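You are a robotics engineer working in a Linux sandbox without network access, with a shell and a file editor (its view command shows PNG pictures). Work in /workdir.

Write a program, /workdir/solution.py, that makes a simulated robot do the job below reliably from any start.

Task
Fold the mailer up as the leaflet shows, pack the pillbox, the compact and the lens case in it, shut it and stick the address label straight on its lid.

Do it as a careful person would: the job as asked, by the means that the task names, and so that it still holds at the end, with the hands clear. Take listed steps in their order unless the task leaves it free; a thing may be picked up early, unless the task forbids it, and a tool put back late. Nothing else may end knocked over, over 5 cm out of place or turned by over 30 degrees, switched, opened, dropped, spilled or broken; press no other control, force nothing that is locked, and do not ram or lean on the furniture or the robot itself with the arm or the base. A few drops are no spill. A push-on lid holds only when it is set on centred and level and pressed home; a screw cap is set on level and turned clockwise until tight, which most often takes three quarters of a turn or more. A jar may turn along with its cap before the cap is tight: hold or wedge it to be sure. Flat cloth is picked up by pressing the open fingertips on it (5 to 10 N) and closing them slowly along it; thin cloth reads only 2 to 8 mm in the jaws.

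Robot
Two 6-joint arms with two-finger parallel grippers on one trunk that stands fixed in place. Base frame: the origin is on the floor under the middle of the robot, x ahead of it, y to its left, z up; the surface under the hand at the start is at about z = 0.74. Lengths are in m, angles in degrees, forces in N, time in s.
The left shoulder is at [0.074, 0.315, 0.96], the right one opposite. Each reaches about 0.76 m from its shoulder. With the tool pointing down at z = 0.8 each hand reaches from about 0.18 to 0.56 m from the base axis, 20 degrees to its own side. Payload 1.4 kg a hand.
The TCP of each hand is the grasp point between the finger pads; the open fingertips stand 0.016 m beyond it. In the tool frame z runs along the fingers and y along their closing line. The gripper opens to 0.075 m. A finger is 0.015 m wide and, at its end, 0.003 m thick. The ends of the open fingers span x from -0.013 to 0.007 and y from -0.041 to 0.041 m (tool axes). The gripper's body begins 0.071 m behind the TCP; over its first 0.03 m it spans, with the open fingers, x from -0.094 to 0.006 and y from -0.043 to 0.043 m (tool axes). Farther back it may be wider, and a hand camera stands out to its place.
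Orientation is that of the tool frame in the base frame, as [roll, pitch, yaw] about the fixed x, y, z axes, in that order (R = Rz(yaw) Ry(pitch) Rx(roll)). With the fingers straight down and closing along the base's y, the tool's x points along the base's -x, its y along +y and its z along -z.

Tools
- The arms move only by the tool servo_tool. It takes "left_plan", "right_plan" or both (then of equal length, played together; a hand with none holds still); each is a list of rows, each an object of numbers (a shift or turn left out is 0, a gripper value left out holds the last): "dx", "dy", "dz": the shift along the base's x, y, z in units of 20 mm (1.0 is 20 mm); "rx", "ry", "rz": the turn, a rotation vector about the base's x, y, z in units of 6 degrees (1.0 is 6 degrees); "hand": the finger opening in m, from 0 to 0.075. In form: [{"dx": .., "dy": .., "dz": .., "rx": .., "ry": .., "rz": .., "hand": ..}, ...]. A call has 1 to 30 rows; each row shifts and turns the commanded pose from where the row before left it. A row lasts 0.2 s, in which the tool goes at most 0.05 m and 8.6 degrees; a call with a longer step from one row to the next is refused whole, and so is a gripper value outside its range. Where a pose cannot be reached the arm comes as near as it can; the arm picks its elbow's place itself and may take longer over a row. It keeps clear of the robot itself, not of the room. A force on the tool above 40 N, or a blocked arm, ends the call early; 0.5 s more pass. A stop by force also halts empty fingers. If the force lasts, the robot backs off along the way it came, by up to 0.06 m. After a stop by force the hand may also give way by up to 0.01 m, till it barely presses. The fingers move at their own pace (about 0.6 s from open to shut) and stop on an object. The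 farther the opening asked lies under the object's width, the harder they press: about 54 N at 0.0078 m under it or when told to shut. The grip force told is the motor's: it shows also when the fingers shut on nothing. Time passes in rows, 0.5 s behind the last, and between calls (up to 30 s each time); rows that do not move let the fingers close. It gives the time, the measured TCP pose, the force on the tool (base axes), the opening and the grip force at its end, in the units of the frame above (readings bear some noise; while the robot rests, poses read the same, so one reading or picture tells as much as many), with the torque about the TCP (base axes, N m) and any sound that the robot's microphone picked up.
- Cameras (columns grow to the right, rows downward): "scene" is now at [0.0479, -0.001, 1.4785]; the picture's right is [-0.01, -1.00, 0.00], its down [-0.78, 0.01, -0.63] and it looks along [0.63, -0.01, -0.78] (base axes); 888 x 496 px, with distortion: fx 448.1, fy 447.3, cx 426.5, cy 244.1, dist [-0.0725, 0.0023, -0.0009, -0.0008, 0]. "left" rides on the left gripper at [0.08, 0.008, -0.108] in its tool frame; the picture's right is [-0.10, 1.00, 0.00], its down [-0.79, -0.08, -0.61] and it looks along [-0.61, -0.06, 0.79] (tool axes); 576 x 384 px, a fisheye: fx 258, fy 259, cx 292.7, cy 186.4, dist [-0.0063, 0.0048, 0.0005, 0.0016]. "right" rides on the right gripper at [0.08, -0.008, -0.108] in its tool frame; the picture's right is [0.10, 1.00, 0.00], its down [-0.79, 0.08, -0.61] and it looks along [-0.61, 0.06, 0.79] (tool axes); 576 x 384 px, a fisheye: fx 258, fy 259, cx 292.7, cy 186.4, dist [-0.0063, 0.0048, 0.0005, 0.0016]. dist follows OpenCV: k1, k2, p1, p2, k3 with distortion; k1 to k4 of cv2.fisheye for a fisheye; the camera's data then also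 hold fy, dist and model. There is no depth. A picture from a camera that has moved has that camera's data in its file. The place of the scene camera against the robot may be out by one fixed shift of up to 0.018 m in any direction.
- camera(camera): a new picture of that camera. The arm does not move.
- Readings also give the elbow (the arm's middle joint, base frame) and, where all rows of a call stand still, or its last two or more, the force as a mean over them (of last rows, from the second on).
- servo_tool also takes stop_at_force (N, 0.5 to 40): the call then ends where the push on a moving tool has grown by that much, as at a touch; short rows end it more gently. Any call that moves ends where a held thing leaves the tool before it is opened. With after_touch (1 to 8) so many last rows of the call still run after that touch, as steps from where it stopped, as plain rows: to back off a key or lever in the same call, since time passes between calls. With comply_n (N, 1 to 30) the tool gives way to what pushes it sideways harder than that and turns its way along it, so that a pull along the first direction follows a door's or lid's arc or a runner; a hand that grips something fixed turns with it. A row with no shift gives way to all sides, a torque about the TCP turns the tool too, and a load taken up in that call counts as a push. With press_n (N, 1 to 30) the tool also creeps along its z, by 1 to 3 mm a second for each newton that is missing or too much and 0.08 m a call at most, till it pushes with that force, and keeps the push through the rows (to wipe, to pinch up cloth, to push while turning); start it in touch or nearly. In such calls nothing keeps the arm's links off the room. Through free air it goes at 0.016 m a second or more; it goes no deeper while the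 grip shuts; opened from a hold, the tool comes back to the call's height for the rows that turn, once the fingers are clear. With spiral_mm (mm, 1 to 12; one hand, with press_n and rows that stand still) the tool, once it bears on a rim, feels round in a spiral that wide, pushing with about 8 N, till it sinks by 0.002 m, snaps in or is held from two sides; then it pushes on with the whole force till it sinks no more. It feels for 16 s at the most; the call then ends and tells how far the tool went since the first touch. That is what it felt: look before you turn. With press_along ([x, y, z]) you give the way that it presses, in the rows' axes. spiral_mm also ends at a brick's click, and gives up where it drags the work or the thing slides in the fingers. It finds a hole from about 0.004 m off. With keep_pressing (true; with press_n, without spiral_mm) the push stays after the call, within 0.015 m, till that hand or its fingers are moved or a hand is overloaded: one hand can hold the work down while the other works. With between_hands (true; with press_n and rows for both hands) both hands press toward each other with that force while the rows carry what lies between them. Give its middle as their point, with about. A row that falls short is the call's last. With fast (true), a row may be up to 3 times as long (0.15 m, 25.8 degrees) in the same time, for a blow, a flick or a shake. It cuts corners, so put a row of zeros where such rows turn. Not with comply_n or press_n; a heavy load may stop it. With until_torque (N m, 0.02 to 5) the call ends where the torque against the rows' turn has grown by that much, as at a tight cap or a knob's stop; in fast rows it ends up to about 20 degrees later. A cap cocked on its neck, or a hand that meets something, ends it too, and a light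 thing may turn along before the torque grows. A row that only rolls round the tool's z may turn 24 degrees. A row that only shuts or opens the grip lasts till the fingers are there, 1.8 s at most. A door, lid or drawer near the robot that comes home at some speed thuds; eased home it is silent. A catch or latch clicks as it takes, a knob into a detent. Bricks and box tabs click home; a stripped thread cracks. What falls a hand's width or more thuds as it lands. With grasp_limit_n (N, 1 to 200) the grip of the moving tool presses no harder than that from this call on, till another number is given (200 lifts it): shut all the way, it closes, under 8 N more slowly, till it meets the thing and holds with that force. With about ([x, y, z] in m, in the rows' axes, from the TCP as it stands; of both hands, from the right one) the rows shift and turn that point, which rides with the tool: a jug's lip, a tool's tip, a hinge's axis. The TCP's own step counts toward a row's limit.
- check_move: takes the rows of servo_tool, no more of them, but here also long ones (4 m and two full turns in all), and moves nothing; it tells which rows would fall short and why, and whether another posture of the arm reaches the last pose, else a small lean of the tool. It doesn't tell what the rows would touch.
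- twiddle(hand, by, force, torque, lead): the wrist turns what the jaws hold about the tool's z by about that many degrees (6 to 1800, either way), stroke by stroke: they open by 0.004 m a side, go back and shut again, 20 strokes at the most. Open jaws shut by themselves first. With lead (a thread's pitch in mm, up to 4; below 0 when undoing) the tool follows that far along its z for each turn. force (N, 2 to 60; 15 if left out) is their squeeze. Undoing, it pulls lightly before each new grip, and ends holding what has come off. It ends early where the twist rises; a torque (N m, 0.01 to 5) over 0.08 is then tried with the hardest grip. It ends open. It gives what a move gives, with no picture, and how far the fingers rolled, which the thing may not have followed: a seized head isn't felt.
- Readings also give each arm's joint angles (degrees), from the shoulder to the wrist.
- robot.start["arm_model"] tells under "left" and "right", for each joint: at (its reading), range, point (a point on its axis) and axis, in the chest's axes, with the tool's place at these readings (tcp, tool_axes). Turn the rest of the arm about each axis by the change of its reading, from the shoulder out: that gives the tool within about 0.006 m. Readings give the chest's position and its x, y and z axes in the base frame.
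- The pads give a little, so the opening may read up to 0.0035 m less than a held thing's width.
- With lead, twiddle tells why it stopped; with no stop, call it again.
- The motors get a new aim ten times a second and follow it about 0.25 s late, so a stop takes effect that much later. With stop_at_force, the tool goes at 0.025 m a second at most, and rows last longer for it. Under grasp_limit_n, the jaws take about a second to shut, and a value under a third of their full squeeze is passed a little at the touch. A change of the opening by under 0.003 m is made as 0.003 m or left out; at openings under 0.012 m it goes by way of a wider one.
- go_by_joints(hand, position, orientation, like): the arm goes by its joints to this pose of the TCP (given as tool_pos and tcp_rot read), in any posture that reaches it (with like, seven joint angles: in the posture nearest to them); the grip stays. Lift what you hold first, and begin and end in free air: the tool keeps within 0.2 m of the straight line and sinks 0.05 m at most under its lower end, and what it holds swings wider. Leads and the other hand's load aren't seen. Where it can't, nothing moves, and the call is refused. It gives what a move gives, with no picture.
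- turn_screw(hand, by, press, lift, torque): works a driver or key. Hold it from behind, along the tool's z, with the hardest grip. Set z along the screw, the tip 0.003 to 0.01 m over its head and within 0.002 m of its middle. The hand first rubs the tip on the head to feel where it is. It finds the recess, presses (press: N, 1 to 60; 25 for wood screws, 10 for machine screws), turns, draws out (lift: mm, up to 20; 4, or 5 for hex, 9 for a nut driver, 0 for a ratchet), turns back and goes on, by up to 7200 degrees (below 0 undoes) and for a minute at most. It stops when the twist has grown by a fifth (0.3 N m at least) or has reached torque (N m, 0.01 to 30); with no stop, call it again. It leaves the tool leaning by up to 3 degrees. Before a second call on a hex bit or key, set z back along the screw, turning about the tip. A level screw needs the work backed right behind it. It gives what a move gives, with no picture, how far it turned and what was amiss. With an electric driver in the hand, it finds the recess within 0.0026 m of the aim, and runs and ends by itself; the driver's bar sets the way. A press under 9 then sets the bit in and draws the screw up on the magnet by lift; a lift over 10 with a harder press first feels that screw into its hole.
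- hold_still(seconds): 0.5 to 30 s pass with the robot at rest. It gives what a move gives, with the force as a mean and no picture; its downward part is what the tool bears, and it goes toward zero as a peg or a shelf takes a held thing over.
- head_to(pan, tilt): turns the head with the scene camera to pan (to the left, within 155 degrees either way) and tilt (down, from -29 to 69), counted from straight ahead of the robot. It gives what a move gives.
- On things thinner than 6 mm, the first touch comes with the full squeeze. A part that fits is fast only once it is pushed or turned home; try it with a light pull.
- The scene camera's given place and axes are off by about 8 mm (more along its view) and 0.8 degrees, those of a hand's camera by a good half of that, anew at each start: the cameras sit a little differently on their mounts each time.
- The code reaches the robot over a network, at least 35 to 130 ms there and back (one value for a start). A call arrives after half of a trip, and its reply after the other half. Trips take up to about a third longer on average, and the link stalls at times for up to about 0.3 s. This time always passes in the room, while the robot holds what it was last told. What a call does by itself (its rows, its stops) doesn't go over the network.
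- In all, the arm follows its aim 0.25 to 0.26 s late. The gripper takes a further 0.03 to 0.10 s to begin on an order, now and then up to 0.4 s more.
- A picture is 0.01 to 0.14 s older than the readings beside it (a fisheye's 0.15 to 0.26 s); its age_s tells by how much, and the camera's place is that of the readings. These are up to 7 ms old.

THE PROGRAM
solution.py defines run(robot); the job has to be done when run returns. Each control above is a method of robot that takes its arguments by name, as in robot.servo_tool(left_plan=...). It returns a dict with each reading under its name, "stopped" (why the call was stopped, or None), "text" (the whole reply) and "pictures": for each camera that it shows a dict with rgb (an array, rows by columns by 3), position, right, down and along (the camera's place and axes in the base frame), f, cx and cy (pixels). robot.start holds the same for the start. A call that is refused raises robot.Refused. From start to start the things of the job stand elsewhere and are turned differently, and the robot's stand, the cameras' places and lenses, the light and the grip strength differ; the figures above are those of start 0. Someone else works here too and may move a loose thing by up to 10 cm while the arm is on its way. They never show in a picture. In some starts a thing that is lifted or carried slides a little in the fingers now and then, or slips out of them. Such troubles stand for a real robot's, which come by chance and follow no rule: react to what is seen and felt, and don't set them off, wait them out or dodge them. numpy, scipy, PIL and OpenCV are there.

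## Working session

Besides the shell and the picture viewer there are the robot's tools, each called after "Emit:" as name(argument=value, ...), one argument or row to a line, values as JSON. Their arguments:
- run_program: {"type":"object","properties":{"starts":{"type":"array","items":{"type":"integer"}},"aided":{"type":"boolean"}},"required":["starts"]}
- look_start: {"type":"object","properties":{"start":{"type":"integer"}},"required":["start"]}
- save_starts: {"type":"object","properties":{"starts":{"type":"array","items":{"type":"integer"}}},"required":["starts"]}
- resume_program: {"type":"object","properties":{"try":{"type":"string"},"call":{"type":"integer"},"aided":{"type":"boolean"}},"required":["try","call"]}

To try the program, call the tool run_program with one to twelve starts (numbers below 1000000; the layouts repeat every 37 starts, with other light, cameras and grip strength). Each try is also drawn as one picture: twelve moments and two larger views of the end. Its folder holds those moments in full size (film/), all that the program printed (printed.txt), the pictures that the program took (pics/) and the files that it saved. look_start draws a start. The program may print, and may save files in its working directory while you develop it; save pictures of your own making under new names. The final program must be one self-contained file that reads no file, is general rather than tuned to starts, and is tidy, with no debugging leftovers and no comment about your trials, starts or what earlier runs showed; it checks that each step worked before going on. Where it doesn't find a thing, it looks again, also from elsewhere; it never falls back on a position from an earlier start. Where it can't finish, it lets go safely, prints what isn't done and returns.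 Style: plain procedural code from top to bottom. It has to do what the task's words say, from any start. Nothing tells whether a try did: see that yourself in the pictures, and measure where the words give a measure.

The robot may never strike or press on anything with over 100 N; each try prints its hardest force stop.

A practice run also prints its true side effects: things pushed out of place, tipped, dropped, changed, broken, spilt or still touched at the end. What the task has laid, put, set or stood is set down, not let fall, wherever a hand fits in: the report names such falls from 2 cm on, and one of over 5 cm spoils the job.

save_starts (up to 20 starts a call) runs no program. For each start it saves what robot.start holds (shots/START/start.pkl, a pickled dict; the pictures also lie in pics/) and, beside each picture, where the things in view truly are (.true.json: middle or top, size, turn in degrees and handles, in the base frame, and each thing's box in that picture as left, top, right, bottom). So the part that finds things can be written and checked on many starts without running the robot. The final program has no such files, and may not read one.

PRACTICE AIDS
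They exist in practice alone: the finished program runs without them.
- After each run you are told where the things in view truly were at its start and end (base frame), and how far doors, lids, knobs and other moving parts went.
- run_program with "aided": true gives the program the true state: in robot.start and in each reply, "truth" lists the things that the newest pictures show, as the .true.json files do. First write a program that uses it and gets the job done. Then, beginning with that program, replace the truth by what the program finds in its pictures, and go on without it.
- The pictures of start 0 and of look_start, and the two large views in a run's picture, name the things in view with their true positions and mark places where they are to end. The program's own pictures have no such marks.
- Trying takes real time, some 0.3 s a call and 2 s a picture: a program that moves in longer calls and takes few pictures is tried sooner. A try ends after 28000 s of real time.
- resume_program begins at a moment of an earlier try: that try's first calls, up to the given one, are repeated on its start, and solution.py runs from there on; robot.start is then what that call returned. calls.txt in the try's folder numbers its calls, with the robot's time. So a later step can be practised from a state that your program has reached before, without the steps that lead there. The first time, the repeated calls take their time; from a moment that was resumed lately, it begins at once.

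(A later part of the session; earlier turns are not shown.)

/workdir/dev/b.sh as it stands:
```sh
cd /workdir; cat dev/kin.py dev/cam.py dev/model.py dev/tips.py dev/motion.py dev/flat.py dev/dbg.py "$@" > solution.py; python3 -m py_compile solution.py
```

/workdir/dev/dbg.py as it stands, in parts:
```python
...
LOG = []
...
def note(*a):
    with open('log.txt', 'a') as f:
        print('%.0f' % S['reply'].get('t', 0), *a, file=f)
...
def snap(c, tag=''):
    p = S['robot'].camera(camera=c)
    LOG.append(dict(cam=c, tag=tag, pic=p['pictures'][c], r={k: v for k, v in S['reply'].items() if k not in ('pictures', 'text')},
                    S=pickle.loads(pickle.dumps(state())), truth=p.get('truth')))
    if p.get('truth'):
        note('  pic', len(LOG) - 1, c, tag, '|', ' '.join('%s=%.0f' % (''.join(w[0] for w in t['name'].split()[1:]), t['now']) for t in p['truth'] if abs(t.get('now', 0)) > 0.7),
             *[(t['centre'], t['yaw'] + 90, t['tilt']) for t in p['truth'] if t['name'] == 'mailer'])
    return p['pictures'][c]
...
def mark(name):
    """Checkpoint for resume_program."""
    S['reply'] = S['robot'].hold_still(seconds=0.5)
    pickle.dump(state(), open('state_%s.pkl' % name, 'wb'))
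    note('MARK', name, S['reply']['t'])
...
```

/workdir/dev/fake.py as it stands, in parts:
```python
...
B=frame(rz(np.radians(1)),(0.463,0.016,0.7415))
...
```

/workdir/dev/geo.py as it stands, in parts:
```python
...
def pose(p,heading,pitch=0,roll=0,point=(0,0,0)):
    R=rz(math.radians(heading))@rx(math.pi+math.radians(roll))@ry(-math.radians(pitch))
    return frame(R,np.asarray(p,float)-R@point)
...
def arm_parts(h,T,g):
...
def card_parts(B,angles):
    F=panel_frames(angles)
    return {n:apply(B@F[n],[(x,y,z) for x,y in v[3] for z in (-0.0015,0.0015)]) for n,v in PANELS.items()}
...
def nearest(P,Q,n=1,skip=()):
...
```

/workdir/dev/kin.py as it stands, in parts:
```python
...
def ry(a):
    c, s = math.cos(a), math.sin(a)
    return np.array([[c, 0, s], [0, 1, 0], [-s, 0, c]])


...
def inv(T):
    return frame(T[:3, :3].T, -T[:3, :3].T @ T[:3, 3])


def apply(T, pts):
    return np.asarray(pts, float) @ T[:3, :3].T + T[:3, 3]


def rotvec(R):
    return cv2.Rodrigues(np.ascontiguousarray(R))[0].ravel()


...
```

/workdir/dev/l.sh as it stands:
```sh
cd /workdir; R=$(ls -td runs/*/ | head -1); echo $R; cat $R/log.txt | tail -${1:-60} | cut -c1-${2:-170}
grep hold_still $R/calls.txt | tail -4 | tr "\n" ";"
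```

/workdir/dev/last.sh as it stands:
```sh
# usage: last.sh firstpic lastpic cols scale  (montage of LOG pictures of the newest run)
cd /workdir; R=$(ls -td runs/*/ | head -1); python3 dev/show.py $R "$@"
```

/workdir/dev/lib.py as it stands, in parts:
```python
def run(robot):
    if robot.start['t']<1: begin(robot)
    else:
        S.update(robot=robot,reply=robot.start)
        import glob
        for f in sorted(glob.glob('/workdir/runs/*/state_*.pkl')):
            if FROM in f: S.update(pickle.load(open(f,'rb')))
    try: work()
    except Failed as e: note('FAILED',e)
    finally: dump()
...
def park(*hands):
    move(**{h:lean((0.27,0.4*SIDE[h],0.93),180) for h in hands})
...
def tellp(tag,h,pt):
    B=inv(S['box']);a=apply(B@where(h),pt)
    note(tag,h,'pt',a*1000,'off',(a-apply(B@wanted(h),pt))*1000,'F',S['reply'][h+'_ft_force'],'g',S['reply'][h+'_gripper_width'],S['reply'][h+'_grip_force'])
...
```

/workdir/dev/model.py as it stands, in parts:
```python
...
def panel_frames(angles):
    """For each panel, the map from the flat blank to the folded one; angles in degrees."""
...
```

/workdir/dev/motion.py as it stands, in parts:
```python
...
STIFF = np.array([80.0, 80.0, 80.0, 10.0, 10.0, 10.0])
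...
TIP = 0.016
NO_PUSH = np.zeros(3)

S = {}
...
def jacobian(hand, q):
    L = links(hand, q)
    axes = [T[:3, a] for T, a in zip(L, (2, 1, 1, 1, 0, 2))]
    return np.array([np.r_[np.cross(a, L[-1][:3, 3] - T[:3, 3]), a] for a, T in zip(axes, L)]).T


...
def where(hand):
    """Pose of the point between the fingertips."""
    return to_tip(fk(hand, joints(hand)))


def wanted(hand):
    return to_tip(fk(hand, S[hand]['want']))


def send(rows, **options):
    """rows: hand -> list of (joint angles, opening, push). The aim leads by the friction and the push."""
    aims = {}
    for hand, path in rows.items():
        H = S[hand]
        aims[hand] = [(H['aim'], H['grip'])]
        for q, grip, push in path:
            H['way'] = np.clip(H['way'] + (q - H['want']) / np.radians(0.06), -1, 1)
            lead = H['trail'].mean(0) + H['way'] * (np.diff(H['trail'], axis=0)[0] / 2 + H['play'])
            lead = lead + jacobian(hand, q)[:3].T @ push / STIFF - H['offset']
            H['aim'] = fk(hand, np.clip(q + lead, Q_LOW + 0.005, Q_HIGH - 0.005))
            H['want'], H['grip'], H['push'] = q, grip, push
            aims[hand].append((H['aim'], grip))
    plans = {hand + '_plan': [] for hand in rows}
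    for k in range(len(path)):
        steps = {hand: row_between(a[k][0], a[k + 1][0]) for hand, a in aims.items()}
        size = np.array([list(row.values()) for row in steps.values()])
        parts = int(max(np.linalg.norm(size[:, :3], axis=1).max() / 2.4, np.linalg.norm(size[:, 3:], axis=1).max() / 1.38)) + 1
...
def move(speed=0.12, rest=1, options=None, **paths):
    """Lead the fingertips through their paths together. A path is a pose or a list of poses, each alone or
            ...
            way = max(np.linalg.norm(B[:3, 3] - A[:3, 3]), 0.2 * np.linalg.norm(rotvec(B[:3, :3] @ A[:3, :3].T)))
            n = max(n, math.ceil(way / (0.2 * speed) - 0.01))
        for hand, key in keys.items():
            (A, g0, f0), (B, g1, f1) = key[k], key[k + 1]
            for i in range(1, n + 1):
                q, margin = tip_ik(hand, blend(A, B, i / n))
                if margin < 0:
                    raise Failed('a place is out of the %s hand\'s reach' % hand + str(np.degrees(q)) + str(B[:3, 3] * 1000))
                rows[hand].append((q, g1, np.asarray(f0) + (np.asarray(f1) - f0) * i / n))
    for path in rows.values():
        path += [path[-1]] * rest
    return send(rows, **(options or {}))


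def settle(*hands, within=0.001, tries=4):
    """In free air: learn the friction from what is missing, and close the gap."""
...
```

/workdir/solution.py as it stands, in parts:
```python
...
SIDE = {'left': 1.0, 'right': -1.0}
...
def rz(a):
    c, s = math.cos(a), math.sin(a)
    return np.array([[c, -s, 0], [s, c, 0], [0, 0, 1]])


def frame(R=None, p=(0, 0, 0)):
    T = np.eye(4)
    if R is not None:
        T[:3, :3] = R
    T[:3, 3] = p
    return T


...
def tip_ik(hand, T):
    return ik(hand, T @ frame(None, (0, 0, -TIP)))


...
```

View /workdir/start0/pics/000_scene.png

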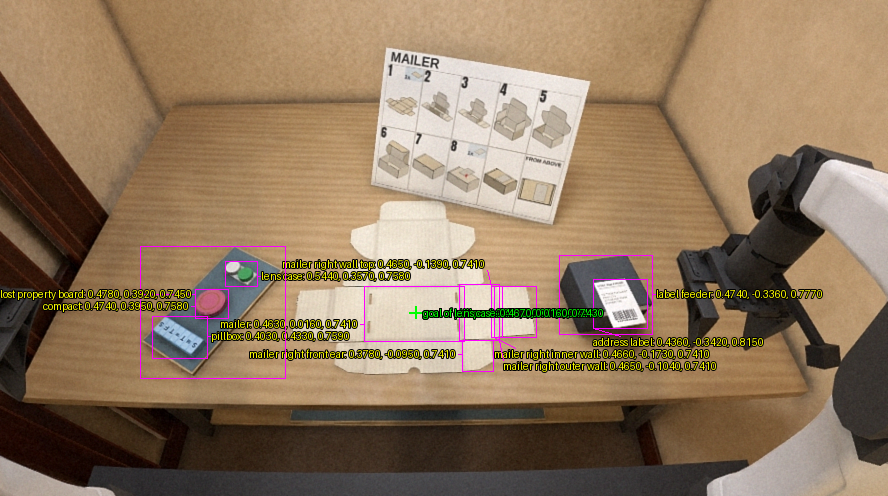

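```bash
cd /workdir; cat runs/021_start0/log.txt | tail -40 | cut -c1-200; ls runs/021_start0; cat dev/show.py; python3 -c "
import json
t=json.load(open('shots/0/pics/000_scene.true.json'))
print(json.dumps(t)[:3500])"
```

```text
69 DRAG 8 0.06 20 0.03
76   pic 0 left  |  ([0.463, 0.016, 0.741], 1.0, 0)
79   pic 1 left  |  ([0.429, 0.018, 0.741], 0.0, 0)
79 finger [-49.8   3.4  -0.6] card [-34.   2.  -1.]
82   pic 2 left  |  ([0.425, 0.04, 0.741], -2.0, 0)
82 finger [-5.4 32.1 -0.2] card [-4. 22. -2.]
85   pic 3 left  |  ([0.458, 0.015, 0.741], 0.0, 0)
85 finger [ 48.7 -36.2   0.6] card [ 33. -25.   2.]
87   pic 4 left  |  ([0.458, 0.015, 0.741], 0.0, 0)
87 fit 262 0.94 [450.   20.4 740.7] [-0.   0.4 -0. ]
87 DRAG 3 0.0 20 0.08
91   pic 5 left  |  ([0.458, 0.015, 0.741], 0.0, 0)
93   pic 6 left  |  ([0.444, 0.016, 0.741], 0.0, 0)
93 finger [-35.3   2.5  -0.5] card [-14.   1.   0.]
95   pic 7 left  |  ([0.441, 0.029, 0.741], -2.0, 0)
95 finger [-5.3 33.2 -0.4] card [-3. 13. -2.]
97   pic 8 left  |  ([0.456, 0.018, 0.741], -1.0, 0)
97 finger [ 47.1 -33.6   0.8] card [ 15. -11.   1.]
99   pic 9 left  |  ([0.456, 0.018, 0.742], -1.0, 0)
99 fit 266 0.92 [446.9  23.8 741.3] [ 0.2  0.5 -0.5]
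99 DRAG 8 0.06 45 0.1
103   pic 10 left  |  ([0.458, 0.016, 0.741], -1.0, 0)
105   pic 11 left  |  ([0.445, 0.019, 0.741], 0.0, 0)
105 finger [-42.5   8.4  -0.9] card [-13.   3.   1.]
107   pic 12 left  |  ([0.445, 0.019, 0.742], 0.0, 0)
107 finger [-2.1 45.  -0.2] card [0. 0. 0.]
109   pic 13 left  |  ([0.454, 0.007, 0.741], 1.0, 0)
109 finger [ 33.  -53.7   0.8] card [  9. -12.   1.]
111   pic 14 left  |  ([0.454, 0.007, 0.741], 1.0, 0)
111 fit 304 0.97 [445.7  11.2 739. ] [0.2 0.4 1.4]
112 MARK drag 112.3
121 hold left at [81.9  4.1 -1.9] off [-3.1  4.1 -3.9] F [0.8, 1.7, 23.4] g 0.0597
124 TRY (-0.1195, -0.025) 20 6 10
130 table right pt [-126.1  -28.6   -0.4] off [-3.8 -3.6  4.6] F [-1.6, -1.9, 11.4] g 0.06 0.1
132 edge right pt [-118.5  -28.9    0.3] off [ 7.6 -0.4  0.7] F [-0.6, -0.7, -1.3] g 0.06 0.6
133 SAID right hand out of reach, approached as far as the arm can: row 4 (row 4: the arm would meet the other arm; short by 0.012 m and 2.0 degrees)
133 FAILED right hand out of reach, approached as far as the arm can: r
calls.txt
film
film.png
log.pkl
log.txt
pics
printed.txt
solution.py
state_drag.pkl
import sys,pickle,cv2,numpy as np
sys.path.append('/workdir/dev');from mont import mont
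L=pickle.load(open(sys.argv[1]+'/log.pkl','rb'))
idx=eval(sys.argv[2]) if len(sys.argv)>2 else range(len(L))
ims=[]
for i in idx:
    if i>=len(L): break
    e=L[i];im=e['pic']['rgb'][...,::-1]
    if e['cam']!='scene': im=im[::-1,::-1]
    else:
        for f in ['kin','cam']: exec(open(f'/workdir/dev/{f}.py').read())
        B=e['S'].get('box')
        if B is not None:
            u,v=project(e['pic'],cam_pose(e['pic']),apply(B,(0.03,0,0.04))).astype(int)
            u=int(np.clip(u,144,888-144));v=int(np.clip(v,96,496-96))
            im=cv2.resize(im[v-96:v+96,u-144:u+144],None,fx=2,fy=2,interpolation=cv2.INTER_CUBIC)
        else: im=cv2.resize(im,(576,322))
    im=im.copy();cv2.putText(im,f"{i%len(L)} {e['cam']} {e['tag']}",(3,14),0,0.55,(0,255,255),1);ims.append(im)
mont(ims,int(sys.argv[3]) if len(sys.argv)>3 else 3,'/tmp/a.png',float(sys.argv[4]) if len(sys.argv)>4 else 0.8)
{"time_s": 0.0, "things": [{"name": "mailer", "centre": [0.463, 0.016, 0.741], "size": [0.176, 0.113, 0.003], "yaw": -89.0, "tilt": 0, "foot_top_z": [0.74, 0.743], "box": [364, 286, 464, 341]}, {"name": "pillbox", "centre": [0.403, 0.433, 0.759], "size": [0.098, 0.032, 0.018], "yaw": 62.0, "tilt": 0, "foot_top_z": [0.75, 0.768], "box": [152, 316, 207, 358]}, {"name": "mailer inside", "top": [0.467, 0.016, 0.743], "size": [0.132, 0.086], "yaw": -89.0}, {"name": "compact", "centre": [0.474, 0.395, 0.758], "size": [0.056, 0.056, 0.017], "yaw": 62.0, "tilt": 0, "foot_top_z": [0.75, 0.767], "box": [195, 289, 228, 318]}, {"name": "lens case", "centre": [0.544, 0.357, 0.758], "size": [0.062, 0.03, 0.017], "yaw": 62.0, "tilt": 0, "foot_top_z": [0.75, 0.767], "box": [225, 261, 257, 286]}, {"name": "address label", "centre": [0.436, -0.342, 0.815], "size": [0.06, 0.09, 0.0], "yaw": -82.0, "tilt": 0,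 "foot_top_z": [0.814, 0.816], "box": [593, 279, 647, 328]}, {"name": "label feeder", "centre": [0.474, -0.336, 0.777], "size": [0.12, 0.118, 0.075], "yaw": -82.0, "tilt": 0, "foot_top_z": [0.74, 0.815], "box": [559, 255, 652, 334]}, {"name": "mailer right inner wall", "centre": [0.466, -0.173, 0.741], "handles": [[0.466, -0.197, 0.741]], "moves": "turns", "axis": [-1.0, -0.01, 0.0], "pivot": [0.465, -0.142, 0.741], "now": 0.0, "shut_open": [90.0, 0.0], "box": [494, 286, 536, 337]}, {"name": "mailer right wall top", "centre": [0.465, -0.139, 0.741], "moves": "turns", "axis": [-1.0, -0.01, 0.0], "pivot": [0.465, -0.136, 0.741], "now": 0.0, "shut_open": [90.0, 0.0], "box": [491, 286, 502, 337]}, {"name": "mailer right front ear", "centre": [0.378, -0.095, 0.741], "handles": [[0.382, -0.115, 0.741]], "moves": "turns", "axis": [-1.0, -0.01, 0.0], "pivot": [0.376, -0.07, 0.741], "now": -0.0, "shut_open": [90.0, 0.0], "box": [462, 340, 493, 371]}, {"name": "lost property board", "centre": [0.478, 0.392, 0.745], "size": [0.13, 0.25, 0.01], "yaw": 62.0, "tilt": 0, "foot_top_z": [0.74, 0.75], "box": [140, 246, 285, 378]}, {"name": "mailer right outer wall", "centre": [0.465, -0.104, 0.741], "moves": "turns", "axis": [-1.0, -0.01, 0.0], "pivot": [0.464, -0.073, 0.741], "now": -0.0, "shut_open": [90.0, 0.0], "box": [459, 284, 499, 340]}]}
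```

```bash
cd /workdir; cat > dev/t11.py <<'E'
exec(open('/workdir/dev/geo.py').read())
lay=pickle.load(open('dev/lay.pkl','rb'))
print(type(lay), list(lay[0].keys())[:30] if isinstance(lay[0],dict) else lay[0][:1])
for i in range(37):
    m=lay[i]['mailer'];B=frame(rz(np.radians(m['yaw']+90)),m['centre'][:2]+[0.7415])
    res=[]
    for h in SIDE:
      for head in (90,270):
        s=1 if head==270 else -1
        for pitch in (-10,0,10,20,30,40):
          for Y in (-0.045,0.045):
            mm=min(tip_ik(h,B@pose((X,Y,0),head,pitch,s*r))[1] for X,r in ((-0.085,3),(-0.08,-20),(-0.075,-38),(-0.11,40)))
            res.append((round(np.degrees(mm),0),h,head,pitch,Y))
    res.sort(reverse=True)
    ok=[r for r in res if r[0]>=5]
    ok.sort(key=lambda r:(abs(r[3]),-r[0]))
    print(i,m['centre'][:2],m['yaw']+90,'best',res[0],'least pitch',ok[:1])
E
python3 dev/t11.py | sed 's/np.float64//g'; ls -l --time-style=full-iso runs/006_start*/calls.txt runs/006_start*/solution.py runs/007_*/calls.txt runs/007_*/solution.py
```

```text
<class 'dict'> ['mailer', 'pillbox', 'mailer inside', 'compact', 'lens case', 'address label', 'label feeder', 'mailer right inner wall', 'mailer right wall top', 'mailer right front ear', 'lost property board', 'mailer right outer wall']
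0 [0.463, 0.016] 1.0 best ((26.0), 'left', 90, 40, -0.045) least pitch [((11.0), 'left', 90, 30, 0.045)]
1 [0.467, -0.1] 55.0 best ((27.0), 'left', 90, 40, 0.045) least pitch [((6.0), 'right', 270, -10, 0.045)]
2 [0.443, 0.011] -52.0 best ((41.0), 'right', 270, 40, 0.045) least pitch [((37.0), 'right', 270, 20, -0.045)]
3 [0.438, 0.052] -7.0 best ((35.0), 'right', 270, 40, 0.045) least pitch [((12.0), 'right', 270, 20, -0.045)]
4 [0.459, -0.221] 27.0 best ((36.0), 'left', 90, 40, 0.045) least pitch [((8.0), 'right', 270, -10, -0.045)]
5 [0.413, -0.009] 24.0 best ((46.0), 'left', 90, 20, 0.045) least pitch [((10.0), 'left', 90, 0, 0.045)]
6 [0.439, 0.063] -6.0 best ((32.0), 'right', 270, 40, -0.045) least pitch [((5.0), 'left', 270, -10, 0.045)]
7 [0.45, -0.112] -27.0 best ((41.0), 'right', 270, 30, 0.045) least pitch [((11.0), 'right', 270, 0, -0.045)]
8 [0.451, 0.025] -14.0 best ((39.0), 'right', 270, 30, -0.045) least pitch [((21.0), 'right', 270, 20, -0.045)]
9 [0.4, -0.105] -6.0 best ((29.0), 'left', 90, 40, 0.045) least pitch [((12.0), 'right', 270, 0, -0.045)]
10 [0.463, -0.09] -59.0 best ((44.0), 'right', 270, 20, -0.045) least pitch [((9.0), 'right', 270, 0, -0.045)]
11 [0.475, -0.061] -16.0 best ((35.0), 'right', 270, 40, 0.045) least pitch [((18.0), 'right', 270, 20, -0.045)]
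12 [0.417, -0.044] 60.0 best ((35.0), 'left', 90, 40, 0.045) least pitch [((6.0), 'right', 270, -10, 0.045)]
13 [0.473, 0.079] 3.0 best ((24.0), 'left', 90, 40, -0.045) least pitch [((10.0), 'left', 90, 30, 0.045)]
14 [0.374, 0.048] 16.0 best ((41.0), 'left', 90, 30, -0.045) least pitch [((19.0), 'left', 90, 0, 0.045)]
15 [0.401, -0.04] -11.0 best ((39.0), 'right', 270, 30, 0.045) least pitch [((9.0), 'right', 270, 0, -0.045)]
16 [0.443, -0.115] 32.0 best ((48.0), 'left', 90, 40, 0.045) least pitch [((35.0), 'left', 90, 20, 0.045)]
17 [0.438, 0.067] -4.0 best ((31.0), 'right', 270, 40, -0.045) least pitch [((7.0), 'left', 270, -10, 0.045)]
18 [0.42, 0.048] 14.0 best ((41.0), 'left', 90, 30, -0.045) least pitch [((6.0), 'left', 90, 0, 0.045)]
19 [0.393, -0.105] -16.0 best ((34.0), 'right', 270, 20, 0.045) least pitch [((18.0), 'right', 270, 0, -0.045)]
20 [0.412, -0.087] -23.0 best ((41.0), 'right', 270, 30, 0.045) least pitch [((17.0), 'right', 270, 0, -0.045)]
21 [0.372, 0.006] -15.0 best ((42.0), 'right', 270, 30, 0.045) least pitch [((15.0), 'right', 270, 0, -0.045)]
22 [0.366, 0.001] 4.0 best ((39.0), 'left', 90, 30, -0.045) least pitch [((9.0), 'left', 90, 0, 0.045)]
23 [0.381, 0.038] 14.0 best ((41.0), 'left', 90, 30, -0.045) least pitch [((16.0), 'left', 90, 0, 0.045)]
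24 [0.338, -0.035] 19.0 best ((46.0), 'left', 90, 20, 0.045) least pitch [((24.0), 'left', 90, 0, 0.045)]
25 [0.398, -0.077] 15.0 best ((41.0), 'left', 90, 30, 0.045) least pitch [((16.0), 'left', 90, 10, 0.045)]
26 [0.43, 0.071] -36.0 best ((47.0), 'right', 270, 40, 0.045) least pitch [((26.0), 'right', 270, 10, -0.045)]
27 [0.439, 0.109] 14.0 best ((30.0), 'left', 90, 30, -0.045) least pitch [((6.0), 'left', 90, 0, 0.045)]
28 [0.361, 0.041] -41.0 best ((44.0), 'right', 270, 20, -0.045) least pitch [((25.0), 'right', 270, 10, -0.045)]
29 [0.418, -0.019] 1.0 best ((35.0), 'left', 90, 40, -0.045) least pitch [((13.0), 'right', 270, 20, -0.045)]
30 [0.437, 0.011] -13.0 best ((36.0), 'right', 270, 40, 0.045) least pitch [((8.0), 'right', 270, 10, -0.045)]
31 [0.465, 0.058] -7.0 best ((34.0), 'right', 270, 40, -0.045) least pitch [((21.0), 'right', 270, 30, -0.045)]
32 [0.454, -0.112] 27.0 best ((44.0), 'left', 90, 40, 0.045) least pitch [((23.0), 'left', 90, 20, 0.045)]
33 [0.439, 0.04] 17.0 best ((41.0), 'left', 90, 30, -0.045) least pitch [((16.0), 'left', 90, 10, 0.045)]
34 [0.459, -0.034] -2.0 best ((29.0), 'right', 270, 40, 0.045) least pitch [((14.0), 'right', 270, 30, -0.045)]
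35 [0.513, 0.028] -64.0 best ((31.0), 'right', 270, 40, -0.045) least pitch [((31.0), 'right', 270, 40, -0.045)]
36 [0.459, 0.001] 55.0 best ((41.0), 'left', 90, 40, -0.045) least pitch [((33.0), 'left', 90, 20, 0.045)]
-rw-r--r-- 1 agent agent 1267 1970-01-01 00:00:00.000000000 +0000 runs/006_start0/calls.txt
-rw-r--r-- 1 agent agent 5352 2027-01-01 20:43:58.735466511 +0000 runs/006_start0/solution.py
-rw-r--r-- 1 agent agent 1268 1970-01-01 00:00:00.000000000 +0000 runs/006_start11/calls.txt
-rw-r--r-- 1 agent agent 5352 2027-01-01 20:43:58.696878243 +0000 runs/006_start11/solution.py
-rw-r--r-- 1 agent agent 1267 1970-01-01 00:00:00.000000000 +0000 runs/006_start3/calls.txt
-rw-r--r-- 1 agent agent 5352 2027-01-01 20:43:56.447440344 +0000 runs/006_start3/solution.py
-rw-r--r-- 1 agent agent 1315 1970-01-01 00:00:00.000000000 +0000 runs/007_start0/calls.txt
-rw-r--r-- 1 agent agent 8136 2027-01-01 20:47:17.198561182 +0000 runs/007_start0/solution.py
-rw-r--r-- 1 agent agent  446 1970-01-01 00:00:00.000000000 +0000 runs/007_start13/calls.txt
-rw-r--r-- 1 agent agent 8136 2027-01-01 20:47:17.217715256 +0000 runs/007_start13/solution.py
```

```bash
cd /workdir; cat > dev/exp10.py <<'E'
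FROM='021_start0/state_drag'
def squeeze(h,F,rows=6,g=0.0):
    H=S[h]
    send({h:[(H['want'],g,H['push'])]*rows},grasp_limit_n=F)
def work():
    B=S['box'];h='right';w=0.075;pitch=30;Y=-0.045
    inner=(0.005,-w/2,0);edge=(0.005,w/2,0)
    x=-0.1195-0.004+w
    f=lambda z,roll,dx=0:B@pose((x+dx,Y,z),270,pitch,roll,inner)
    move(left=frame(None,(-0.1,0.2,0.1))@wanted('left'));park('left')
    move(right=[(f(0.1,2.5),w),f(0.012,2.5)]);settle(h);tellp('hover',h,edge)
    move(right=[f(0.002,2.5)],speed=0.015);tellp('touch',h,edge);tellp('touch',h,inner)
    move(right=[(None,None,(0,0,-10)),(None,None,(0,0,-22))],rest=2);tellp('press',h,edge);tellp('press',h,inner)
    snap(h,'press')
    squeeze(h,8);tellp('sq',h,edge);snap(h,'sq')
    d=B[:3,:3]@(1,0,0)
    for roll in (-3,-8,-14,-20,-26,-32,-38):
        move(right=(f(0.002,roll),None,d*4+(0,0,-22)),speed=0.04);tellp('roll %d'%roll,h,inner)
        note('   true roll',np.degrees(rotvec((inv(B)@where(h))[:3,:3]@pose((0,0,0),270,pitch,0)[:3,:3].T)))
        snap(h,'roll %d'%roll)
    snap('scene')
    squeeze(h,200,3,w);snap(h,'open')
    move(right=[(None,None,NO_PUSH),f(0.06,-20,-0.01)]);snap(h,'after');snap('scene')
    mark('pried')
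E
sh dev/b.sh dev/lib.py dev/exp10.py
```

```text
(no output)
```

Emit:
resume_program(
  try="021_start0",
  call=75,
  aided=true,
)

```text
start 0: the program ran to its end; ended at 155 s after 32 calls; force stops 0; side effects: none; picture: runs/022_start0/film.png
truly, at the start (base frame, m): mailer middle [0.463, 0.016, 0.741], turned -89.0 degrees; pillbox middle [0.403, 0.433, 0.759], turned 62.0 degrees; mailer inside top [0.467, 0.016, 0.743], turned -89.0 degrees; compact middle [0.474, 0.395, 0.758], turned 62.0 degrees; lens case middle [0.544, 0.357, 0.758], turned 62.0 degrees; address label middle [0.436, -0.342, 0.815], turned -82.0 degrees; label feeder middle [0.474, -0.336, 0.777], turned -82.0 degrees; mailer right inner wall middle [0.466, -0.173, 0.741], turned to 0.0 degrees (shut 90.0, open 0.0); mailer right wall top middle [0.465, -0.139, 0.741], turned to 0.0 degrees (shut 90.0, open 0.0); mailer right front ear middle [0.378, -0.095, 0.741], turned to -0.0 degrees (shut 90.0, open 0.0); lost property board middle [0.478, 0.392, 0.745], turned 62.0 degrees; mailer right outer wall middle [0.465, -0.104, 0.741], turned to -0.0 degrees (shut 90.0, open 0.0)
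truly, at the end (base frame, m): mailer middle [0.453, 0.007, 0.742], turned -89.0 degrees; pillbox middle [0.403, 0.433, 0.759], turned 62.0 degrees; mailer inside top [0.457, 0.007, 0.743], turned -89.0 degrees; compact middle [0.474, 0.395, 0.758], turned 62.0 degrees; lens case middle [0.544, 0.357, 0.758], turned 62.0 degrees; address label middle [0.436, -0.342, 0.815], turned -82.0 degrees; mailer front wall middle [0.366, 0.005, 0.75], turned to 16.7 degrees (shut 90.0, open 0.0); mailer right front ear middle [0.369, -0.105, 0.75], turned to 0.0 degrees (shut 90.0, open 0.0); mailer right outer wall middle [0.454, -0.113, 0.742], turned to 0.0 degrees (shut 90.0, open 0.0); mailer right wall top middle [0.455, -0.148, 0.742], turned to -0.0 degrees (shut 90.0, open 0.0); mailer left front ear middle [0.366, 0.115, 0.75], turned to 0.0 degrees (shut 90.0, open 0.0); mailer right inner wall middle [0.455, -0.183, 0.742], turned to -0.0 degrees (shut 90.0, open 0.0); mailer back wall middle [0.541, 0.008, 0.742], turned to -0.0 degrees (shut 90.0, open 0.0); mailer right back ear middle [0.541, -0.102, 0.742], turned to 0.0 degrees (shut 90.0, open 0.0); mailer left outer wall middle [0.451, 0.127, 0.742], turned to 0.0 degrees (shut 90.0, open 0.0); mailer left wall top middle [0.451, 0.161, 0.742], turned to -0.0 degrees (shut 90.0, open 0.0)
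truly, parts that move: mailer right inner wall turns from 90 (shut) to 0 (open) degrees: 0 at the start, 0 to 0 on the way, -0 at the end; mailer right wall top turns from 90 (shut) to 0 (open) degrees: 0 at the start, 0 to 0 on the way, -0 at the end; mailer right front ear turns from 90 (shut) to 0 (open) degrees: -0 at the start, -0 to -0 on the way, 0 at the end; mailer right outer wall turns from 90 (shut) to 0 (open) degrees: -0 at the start, -0 to -0 on the way, 0 at the end; mailer left inner wall turns from 90 (shut) to 0 (open) degrees: 0 at the start, 0 to 0 on the way, 0 at the end; mailer left front ear turns from 90 (shut) to 0 (open) degrees: -0 at the start, -0 to -0 on the way, 0 at the end; mailer left wall top turns from 90 (shut) to 0 (open) degrees: 0 at the start, 0 to 0 on the way, -0 at the end; mailer left outer wall turns from 90 (shut) to 0 (open) degrees: -0 at the start, -0 to -0 on the way, 0 at the end
```

```bash
cd /workdir; sh dev/l.sh 60; sh dev/last.sh "range(12)" 4 0.6
```

```text
runs/022_start0/
126 hover right pt [-123.3  -45.8    8.3] off [ 0.1 -0.8 -0.4] F [-7.1, -4.1, 2.2] g 0.075 0.0
128 touch right pt [-122.7  -44.8   -0.2] off [0.7 0.2 1.1] F [0.6, -0.6, 6.0] g 0.075 0.0
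128 touch right pt [-47.8 -44.7   3.2] off [0.7 0.3 1.2] F [0.6, -0.6, 6.0] g 0.075 0.0
130 press right pt [-129.5  -47.8   -4.1] off [-6.1 -2.8 -2.8] F [2.9, -0.7, 25.0] g 0.0745 0.1
130 press right pt [-54.5 -47.8  -2.8] off [-6.  -2.8 -4.8] F [2.9, -0.7, 25.0] g 0.0745 0.1
130   pic 0 right press |  ([0.454, 0.006, 0.741], 1.0, 0)
137 sq right pt [-132.9  -48.1   -4.6] off [-9.5 -3.1 -3.4] F [-1.4, -1.8, 26.6] g 0.0643 5.2
137   pic 1 right sq |  ([0.452, 0.007, 0.742], 1.0, 0)
138 roll -3 right pt [-52.3 -47.   -1.4] off [-3.8 -2.  -3.4] F [-10.7, -1.5, 24.3] g 0.0643 4.7
138    true roll [-2.   2.9  0.4]
138   pic 2 right roll -3 | fw=5 ([0.452, 0.007, 0.741], 1.0, 0)
140 roll -8 right pt [-51.7 -47.   -1.9] off [-3.2 -2.  -3.9] F [-12.5, -1.8, 23.1] g 0.064 4.2
140    true roll [-1.9  7.8  0.5]
140   pic 3 right roll -8 | fw=10 ([0.453, 0.007, 0.741], 1.0, 0)
142 roll -14 right pt [-51.  -47.1  -2.2] off [-2.5 -2.1 -4.2] F [-14.0, -2.5, 22.0] g 0.0638 4.5
142    true roll [-2.4 13.6  0.7]
142   pic 4 right roll -14 | fw=16 ([0.453, 0.007, 0.741], 1.0, 0)
144 roll -20 right pt [-50.3 -47.1  -2.6] off [-1.8 -2.1 -4.6] F [-10.4, -1.6, 23.5] g 0.0635 4.5
144    true roll [-1.9 19.3  0.8]
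144   pic 5 right roll -20 | fw=22 ([0.453, 0.007, 0.741], 1.0, 0)
146 roll -26 right pt [-50.  -46.9  -3. ] off [-1.5 -1.9 -5. ] F [-13.1, -1.9, 23.7] g 0.063 5.0
146    true roll [-1.8 25.2  1. ]
146   pic 6 right roll -26 | fw=29 ([0.453, 0.007, 0.741], 1.0, 0)
148 roll -32 right pt [-49.4 -46.8  -3.4] off [-0.9 -1.8 -5.4] F [-14.3, -2.4, 22.9] g 0.0628 4.8
148    true roll [-1.7 31.   1.1]
148   pic 7 right roll -32 | fw=35 ([0.453, 0.007, 0.741], 1.0, 0)
150 roll -38 right pt [-48.8 -46.6  -4.2] off [-0.3 -1.6 -6.2] F [-14.5, -2.9, 22.3] g 0.0622 4.7
150    true roll [-1.5 37.1  1.2]
150   pic 8 right roll -38 | fw=42 ([0.453, 0.007, 0.741], 1.0, 0)
150   pic 9 scene  | fw=42 ([0.453, 0.007, 0.741], 1.0, 0)
152   pic 10 right open | fw=17 ([0.453, 0.007, 0.742], 1.0, 0)
154   pic 11 right after | fw=17 ([0.453, 0.007, 0.742], 1.0, 0)
154   pic 12 scene  | fw=17 ([0.453, 0.007, 0.742], 1.0, 0)
155 MARK pried 155.3
41 69.2 s hold_still;75 112.3 s hold_still;107 155.3 s hold_still;
```

View /tmp/a.png

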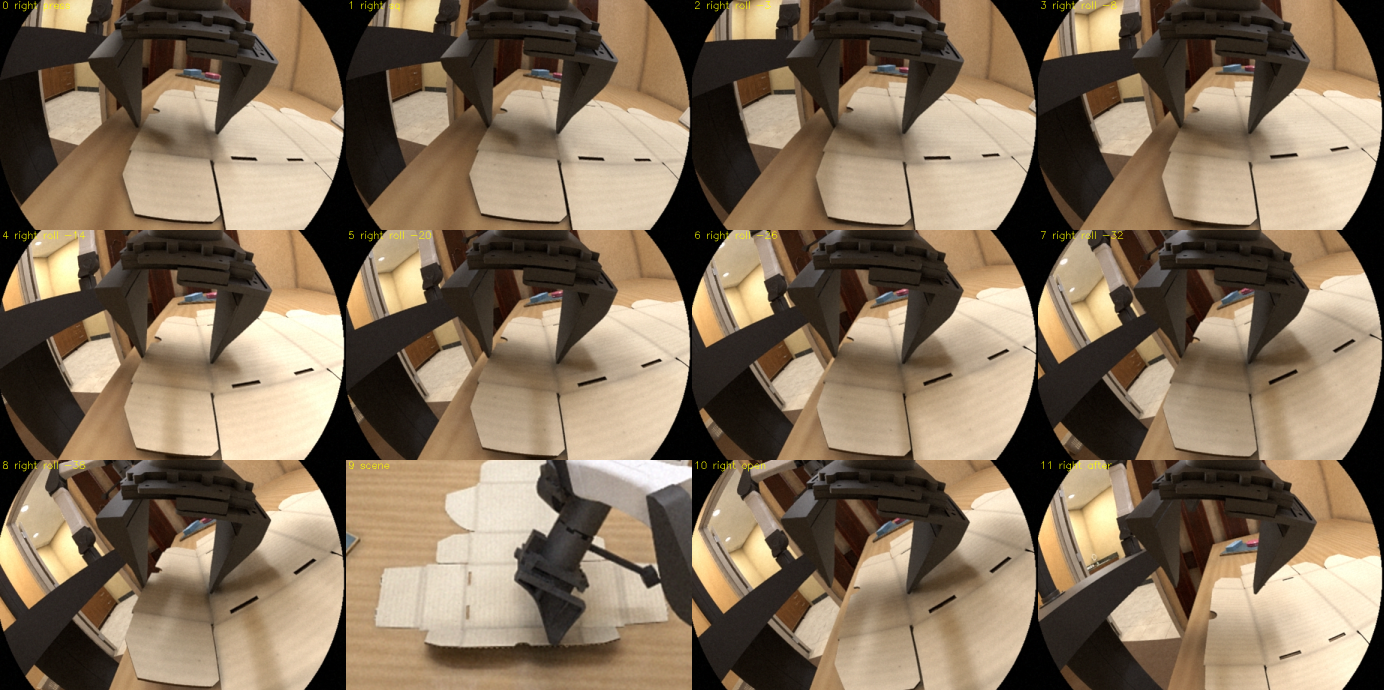

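```bash
cd /workdir; cat > dev/t12.py <<'E'
exec(open('/workdir/dev/geo.py').read())
def about(p,R): return frame(R,np.asarray(p,float)-R@p)
def floor_at(th): return about((0.0565,0,0),ry(np.radians(th)))
for bx in (0.40,0.43):
  B=frame(None,(bx,0,0.7415))
  for pitch in (15,30):
    G=pose((-0.0945,-0.04,0),270,pitch,90)
    print('box',bx,'pitch',pitch)
    for th,al in ((0,40),(0,90),(0,118),(30,50),(60,25),(90,0),(110,-20),(110,0),(110,10)):
        T=B@floor_at(th)@panel_frames({'front':al})['front']@G
        P,q,m=arm_parts('right',T,0.003)
        print('  ',th,al,'margin %.0f'%np.degrees(m),np.degrees(q),T[:3,3]*1000)
B=frame(None,(0.42,0,0.7415));G=pose((-0.0945,-0.04,0),270,25,90)
for X,Y,head,pitch,roll in ((0.1,0.05,90,40,0),(0.1,0.05,75,45,0),(0.105,0.06,65,50,0),(0.105,0.06,70,45,-10),(0.11,0.07,90,50,0)):
    Th=B@pose((X,Y,0.0015),head,pitch,roll)
    Ph,q,m=arm_parts('left',Th,0.0)
    print('holder',X,Y,head,pitch,roll,'margin %.0f'%np.degrees(m),np.degrees(q))
    for th,al in ((0,90),(60,25),(80,10),(95,-5),(110,-15)):
        Fl=B@floor_at(th)
        P,_,_=arm_parts('right',Fl@panel_frames({'front':al})['front']@G,0.003)
        C=card_parts(Fl,{'front':al,'back':th})
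        print('   ',th,nearest(Ph,P),nearest(Ph,C,skip=('back','lid','left back ear','left wing')))
E
python3 dev/t12.py
```

```text
box 0.4 pitch 15
   0 40 margin 29 [ 66.5  31.7 145.6 -37.9  35.2 -43.8] [314.4 -40.  765.9]
   0 90 margin 57 [ 42.   32.3 106.1  31.4 -11.1 -47. ] [343.5 -40.  779.5]
   0 118 margin 15 [ 33.3  59.4  63.5  72.7 -27.7 -56.8] [361.3 -40.  775.1]
   30 50 margin 56 [ 44.5  21.6 109.3  31.6  -3.8 -46.2] [352.  -40.  835.4]
   60 25 margin 38 [ 38.6  28.7  87.8  50.2  -8.6 -51.1] [396.7 -40.  877.2]
   90 0 margin 18 [ 32.8  45.7  56.1  70.  -12.6 -56.3] [456.5 -40.  892.5]
   110 -20 margin 7 [ 30.4  59.8  31.7  80.8 -12.9 -58.7] [495.1 -40.  885.7]
   110 0 margin -120 [ 26.5  73.1  13.8 104.4 -22.3 -63.1] [508.1 -40.  883.4]
   110 10 margin -180 [ 25.   76.1  13.8 111.6 -26.  -66. ] [514.1 -40.  880.6]
box 0.4 pitch 30
   0 40 margin 18 [ 60.6  34.6 157.4 -65.8  19.4 -53.6] [314.4 -40.  765.9]
   0 90 margin 56 [ 36.1  26.5 118.6  16.1 -23.8 -49.9] [343.5 -40.  779.5]
   0 118 margin 31 [ 28.2  51.4  80.2  57.5 -39.3 -57.4] [361.3 -40.  775.1]
   30 50 margin 53 [ 38.4  14.8 121.7  16.8 -17.3 -50.1] [352.  -40.  835.4]
   60 25 margin 52 [ 32.8  21.4 101.   36.5 -22.3 -54.3] [396.7 -40.  877.2]
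   90 0 margin 33 [ 27.6  36.6  73.5  54.9 -26.3 -58.9] [456.5 -40.  892.5]
   110 -20 margin 27 [ 25.4  46.6  58.1  61.4 -26.8 -61.2] [495.1 -40.  885.7]
   110 0 margin -76 [ 22.1  72.8  13.8  99.4 -35.1 -64.4] [508.1 -40.  883.4]
   110 10 margin -135 [ 20.8  75.8  13.8 107.2 -38.4 -66.9] [514.1 -40.  880.6]
box 0.43 pitch 15
   0 40 margin 32 [ 61.1  33.2 142.9 -39.4  31.5 -48.7] [344.4 -40.  765.9]
   0 90 margin 53 [ 39.2  36.5  98.8  35.  -11.6 -49.9] [373.5 -40.  779.5]
   0 118 margin 6 [ 31.3  67.8  47.   81.7 -27.2 -58.9] [391.3 -40.  775.1]
   30 50 margin 54 [ 41.4  25.9 102.9  33.9  -4.8 -49.2] [382.  -40.  835.4]
   60 25 margin 34 [ 36.1  34.2  79.2  53.7  -9.2 -53.5] [426.7 -40.  877.2]
   90 0 margin 9 [ 30.9  56.   37.3  78.9 -12.8 -58.2] [486.5 -40.  892.5]
   110 -20 margin -37 [ 28.8  69.6  13.8  89.3 -13.1 -60.4] [525.1 -40.  885.7]
   110 0 margin -162 [ 25.2  73.9  13.8 104.1 -22.  -64.4] [538.1 -40.  883.4]
   110 10 margin -225 [ 23.8  76.7  13.8 111.5 -25.6 -67.2] [544.1 -40.  880.6]
box 0.43 pitch 30
   0 40 margin 21 [ 54.7  35.3 153.8 -64.   14.6 -57.2] [344.4 -40.  765.9]
   0 90 margin 63 [ 33.4  30.9 111.3  20.2 -24.7 -52.7] [373.5 -40.  779.5]
   0 118 margin 23 [ 26.5  57.9  67.6  64.9 -39.  -59.6] [391.3 -40.  775.1]
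   30 50 margin 60 [ 35.4  19.5 115.1  19.5 -18.7 -52.9] [382.  -40.  835.4]
   60 25 margin 48 [ 30.5  26.9  92.9  39.9 -23.1 -56.6] [426.7 -40.  877.2]
   90 0 margin 27 [ 25.9  44.1  60.9  60.9 -26.7 -60.7] [486.5 -40.  892.5]
   110 -20 margin 13 [ 24.   57.4  38.3  71.1 -27.2 -62.8] [525.1 -40.  885.7]
   110 0 margin -118 [ 21.   73.7  13.8  99.4 -35.  -65.8] [538.1 -40.  883.4]
   110 10 margin -180 [ 19.8  76.5  13.8 107.3 -38.1 -68.1] [544.1 -40.  880.6]
holder 0.1 0.05 90 40 0 margin 48 [-19.9  58.4  72.7  32.9  37.2  64.7]
    0 [(71.2, 'rail', 'rail')] [(35.5, 'cam', 'left inner')]
    60 [(87.5, 'rail', 'f-0')] [(26.9, 'rail', 'left outer')]
    80 [(75.3, 'rail', 'f-0')] [(5.7, 'rail', 'left outer')]
    95 [(74.7, 'f-4', 'f-0')] [(0.0, 'j5', 'left front ear')]
    110 [(72.5, 'f+3', 'f-0')] [(0.0, 'bar', 'left front ear')]
holder 0.1 0.05 75 45 0 margin 28 [-17.8  68.9  53.   55.4  44.9  86.1]
    0 [(82.8, 'rail', 'rail')] [(39.9, 'f-0', 'floor')]
    60 [(107.5, 'rail', 'f-0')] [(38.8, 'f-0', 'floor')]
    80 [(95.3, 'f-3', 'f-0')] [(14.5, 'rail', 'front')]
    95 [(88.3, 'f-3', 'f-0')] [(0.0, 'rail', 'floor')]
    110 [(78.1, 'f+3', 'f-0')] [(0.0, 'f+3', 'front')]
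holder 0.105 0.06 65 50 0 margin -24 [-15.2  89.3  13.8  88.4  49.  105.1]
    0 [(109.6, 'rail', 'rail')] [(45.1, 'f-0', 'floor')]
    60 [(135.9, 'f-3', 'f-0')] [(43.9, 'f-0', 'floor')]
    80 [(119.6, 'f-3', 'f-0')] [(25.8, 'rail', 'front')]
    95 [(108.0, 'f+3', 'f-0')] [(0.0, 'rail', 'front')]
    110 [(93.8, 'f+3', 'f-0')] [(0.0, 'f-3', 'floor')]
holder 0.105 0.06 70 45 -10 margin 23 [-16.4  63.   65.6  45.1  45.5  95.1]
    0 [(92.5, 'rail', 'rail')] [(42.5, 'f-0', 'floor')]
    60 [(121.0, 'f-3', 'f-0')] [(38.3, 'rail', 'front')]
    80 [(108.7, 'f+3', 'f-0')] [(0.0, 'rail', 'front')]
    95 [(98.1, 'f+3', 'f-0')] [(0.0, 'f-3', 'floor')]
    110 [(87.3, 'rail', 'f-0')] [(0.0, 'f+3', 'floor')]
holder 0.11 0.07 90 50 0 margin 40 [-14.2  59.5  75.1  29.2  48.   68.6]
    0 [(101.5, 'rail', 'rail')] [(37.8, 'cam', 'left inner')]
    60 [(127.5, 'rail', 'f-1')] [(30.0, 'rail', 'left outer')]
    80 [(117.3, 'rail', 'f-0')] [(13.7, 'rail', 'left outer')]
    95 [(113.1, 'f-3', 'f-0')] [(0.0, 'rail', 'front')]
    110 [(110.7, 'f-3', 'f-0')] [(0.0, 'f-3', 'floor')]
```

```bash
cd /workdir; python3 - <<'E'
s=open('dev/motion.py').read()
s=s.replace("NO_PUSH = np.zeros(3)","NO_PUSH = np.zeros(6)")
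s=s.replace("jacobian(hand, q)[:3].T @ push / STIFF","jacobian(hand, q).T @ push / STIFF")
s=s.replace("rows[hand].append((q, g1, np.asarray(f0) + (np.asarray(f1) - f0) * i / n))","rows[hand].append((q, g1, wrench(f0) + (wrench(f1) - wrench(f0)) * i / n))")
s=s.replace("def send(rows","def wrench(push):\n    \"\"\"A force, or a force and a torque, as six numbers.\"\"\"\n    return np.r_[push, 0, 0, 0][:6]\n\n\ndef send(rows")
open('dev/motion.py','w').write(s)
s=open('dev/lib.py').read()
s=s.replace("    try: work()","    for h in SIDE: S[h]['push']=wrench(S[h]['push'])\n    try: work()")
s+='''
def about(p,R): return frame(R,np.asarray(p,float)-R@p)
def squeeze(h,F,rows=2,g=0.0):
    H=S[h]
    send({h:[(H['want'],g,H['push'])]*rows},grasp_limit_n=F)
SHORT={'front wall':'front','back wall':'back','lid':'lid','tuck flap':'tuck'}
for _s in SIDE:
    for a,b in (('front ear','front ear'),('back ear','back ear'),('lid wing','wing'),('outer wall','outer'),('wall top','top'),('inner wall','inner')): SHORT[_s+' '+a]=_s+' '+b
def look(tag='',cam='scene'):
    snap(cam,tag)
    A=S.setdefault('angles',{})
    for t in LOG[-1]['truth']:
        if t['name']=='mailer':
            if t['tilt']<2: S['box']=frame(rz(np.radians(t['yaw']+90)),[t['centre'][0]-0.0075,t['centre'][1]+0.004,0.7415])
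        elif t['name'][7:] in SHORT and 'now' in t: A[SHORT[t['name'][7:]]]=t['now']
    return S['box'],A
def tell6(tag,h):
    B=inv(S['box']);D=where(h)@inv(wanted(h))
    note(tag,h,'at',(B@where(h))[:3,3]*1000,'off',B[:3,:3]@(where(h)[:3,3]-wanted(h)[:3,3])*1000,'rot',B[:3,:3]@np.degrees(rotvec(D[:3,:3])),'g',S['reply'][h+'_gripper_width'],S['reply'][h+'_grip_force'])
'''
open('dev/lib.py','w').write(s)
E
cat > dev/exp11.py <<'E'
FROM='022_start0/state_pried'
def floor_at(th): return about((0.0565,0,0),ry(np.radians(th)))
def work():
    h='right';B,A=look()
    G=lambda depth:pose((-0.1195+depth,-0.04,0),270,28,90)
    wall=lambda a:panel_frames({'front':a})['front']
    a=A['front'];tip=apply(wall(a),(-0.1195+0.02,-0.04,0))
    T=B@pose(tip,270,28,52)
    back=lambda d:T@frame(None,(0,0,-d))
    move(right=[(frame(None,(0,0,0.03))@back(0.04),0.02),back(0.03)]);settle(h);tell6('pre',h);snap(h,'pre')
    move(right=T,speed=0.03);tell6('in',h);snap(h,'in')
    squeeze(h,200,2);tell6('shut',h);snap(h,'shut')
    G=G(0.02)
    move(right=[B@wall(38)@G,B@wall(55)@G,B@wall(70)@G],speed=0.06);tell6('up',h);look('up')
    B2=frame(None,(0.42,0,0.7415))
    move(right=B2@wall(70)@G,speed=0.06);settle(h);tell6('moved',h);B,A=look('moved')
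    mark('held')
    hold=lambda z:B@pose((0.103,0.05,z),80,42,0)
    move(left=[(hold(0.08),0.0),hold(0.012)]);settle('left')
    move(left=[hold(0.002),(None,None,(0,0,-15))],speed=0.03);tell6('hold','left')
    def key(th,al,f,down=0):
        t=np.radians(th)
        return (B@floor_at(th)@wall(al)@G,None,B[:3,:3]@(f*math.sin(t),0,f*math.cos(t)-down))
    for th,al in ((5,68),(20,58),(40,42),(60,25),(78,10)):
        move(right=key(th,al,3),speed=0.06);tell6('lift %d'%th,h);look('lift %d %d'%(th,al))
    move(right=key(78,10,3,6),speed=0.06)
    move(left=[(None,None,NO_PUSH),B@pose((0.13,0.09,0.05),80,42,0),B@pose((0.13,0.28,0.12),100,30,0)]);look('no holder')
    for th,al in ((90,0),(100,-7),(110,-15)):
        move(right=key(th,al,2,7),speed=0.05);tell6('lift %d'%th,h);look('lift %d %d'%(th,al))
    move(right=[key(90,0,0,0),key(60,25,0,0),key(30,50,0,0),key(0,80,0,0)],speed=0.08);tell6('down',h);look('down')
    move(right=[key(0,95,0,2),key(0,110,0,2)],speed=0.05);tell6('over',h);look('over')
    move(right=[key(0,88,0,0),(None,0.03)],rest=3);look('open')
    move(right=frame(None,(0,0,0.08))@wanted(h));look('end')
    mark('walls')
E
sh dev/b.sh dev/lib.py dev/exp11.py
```

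```text
(no output)
```

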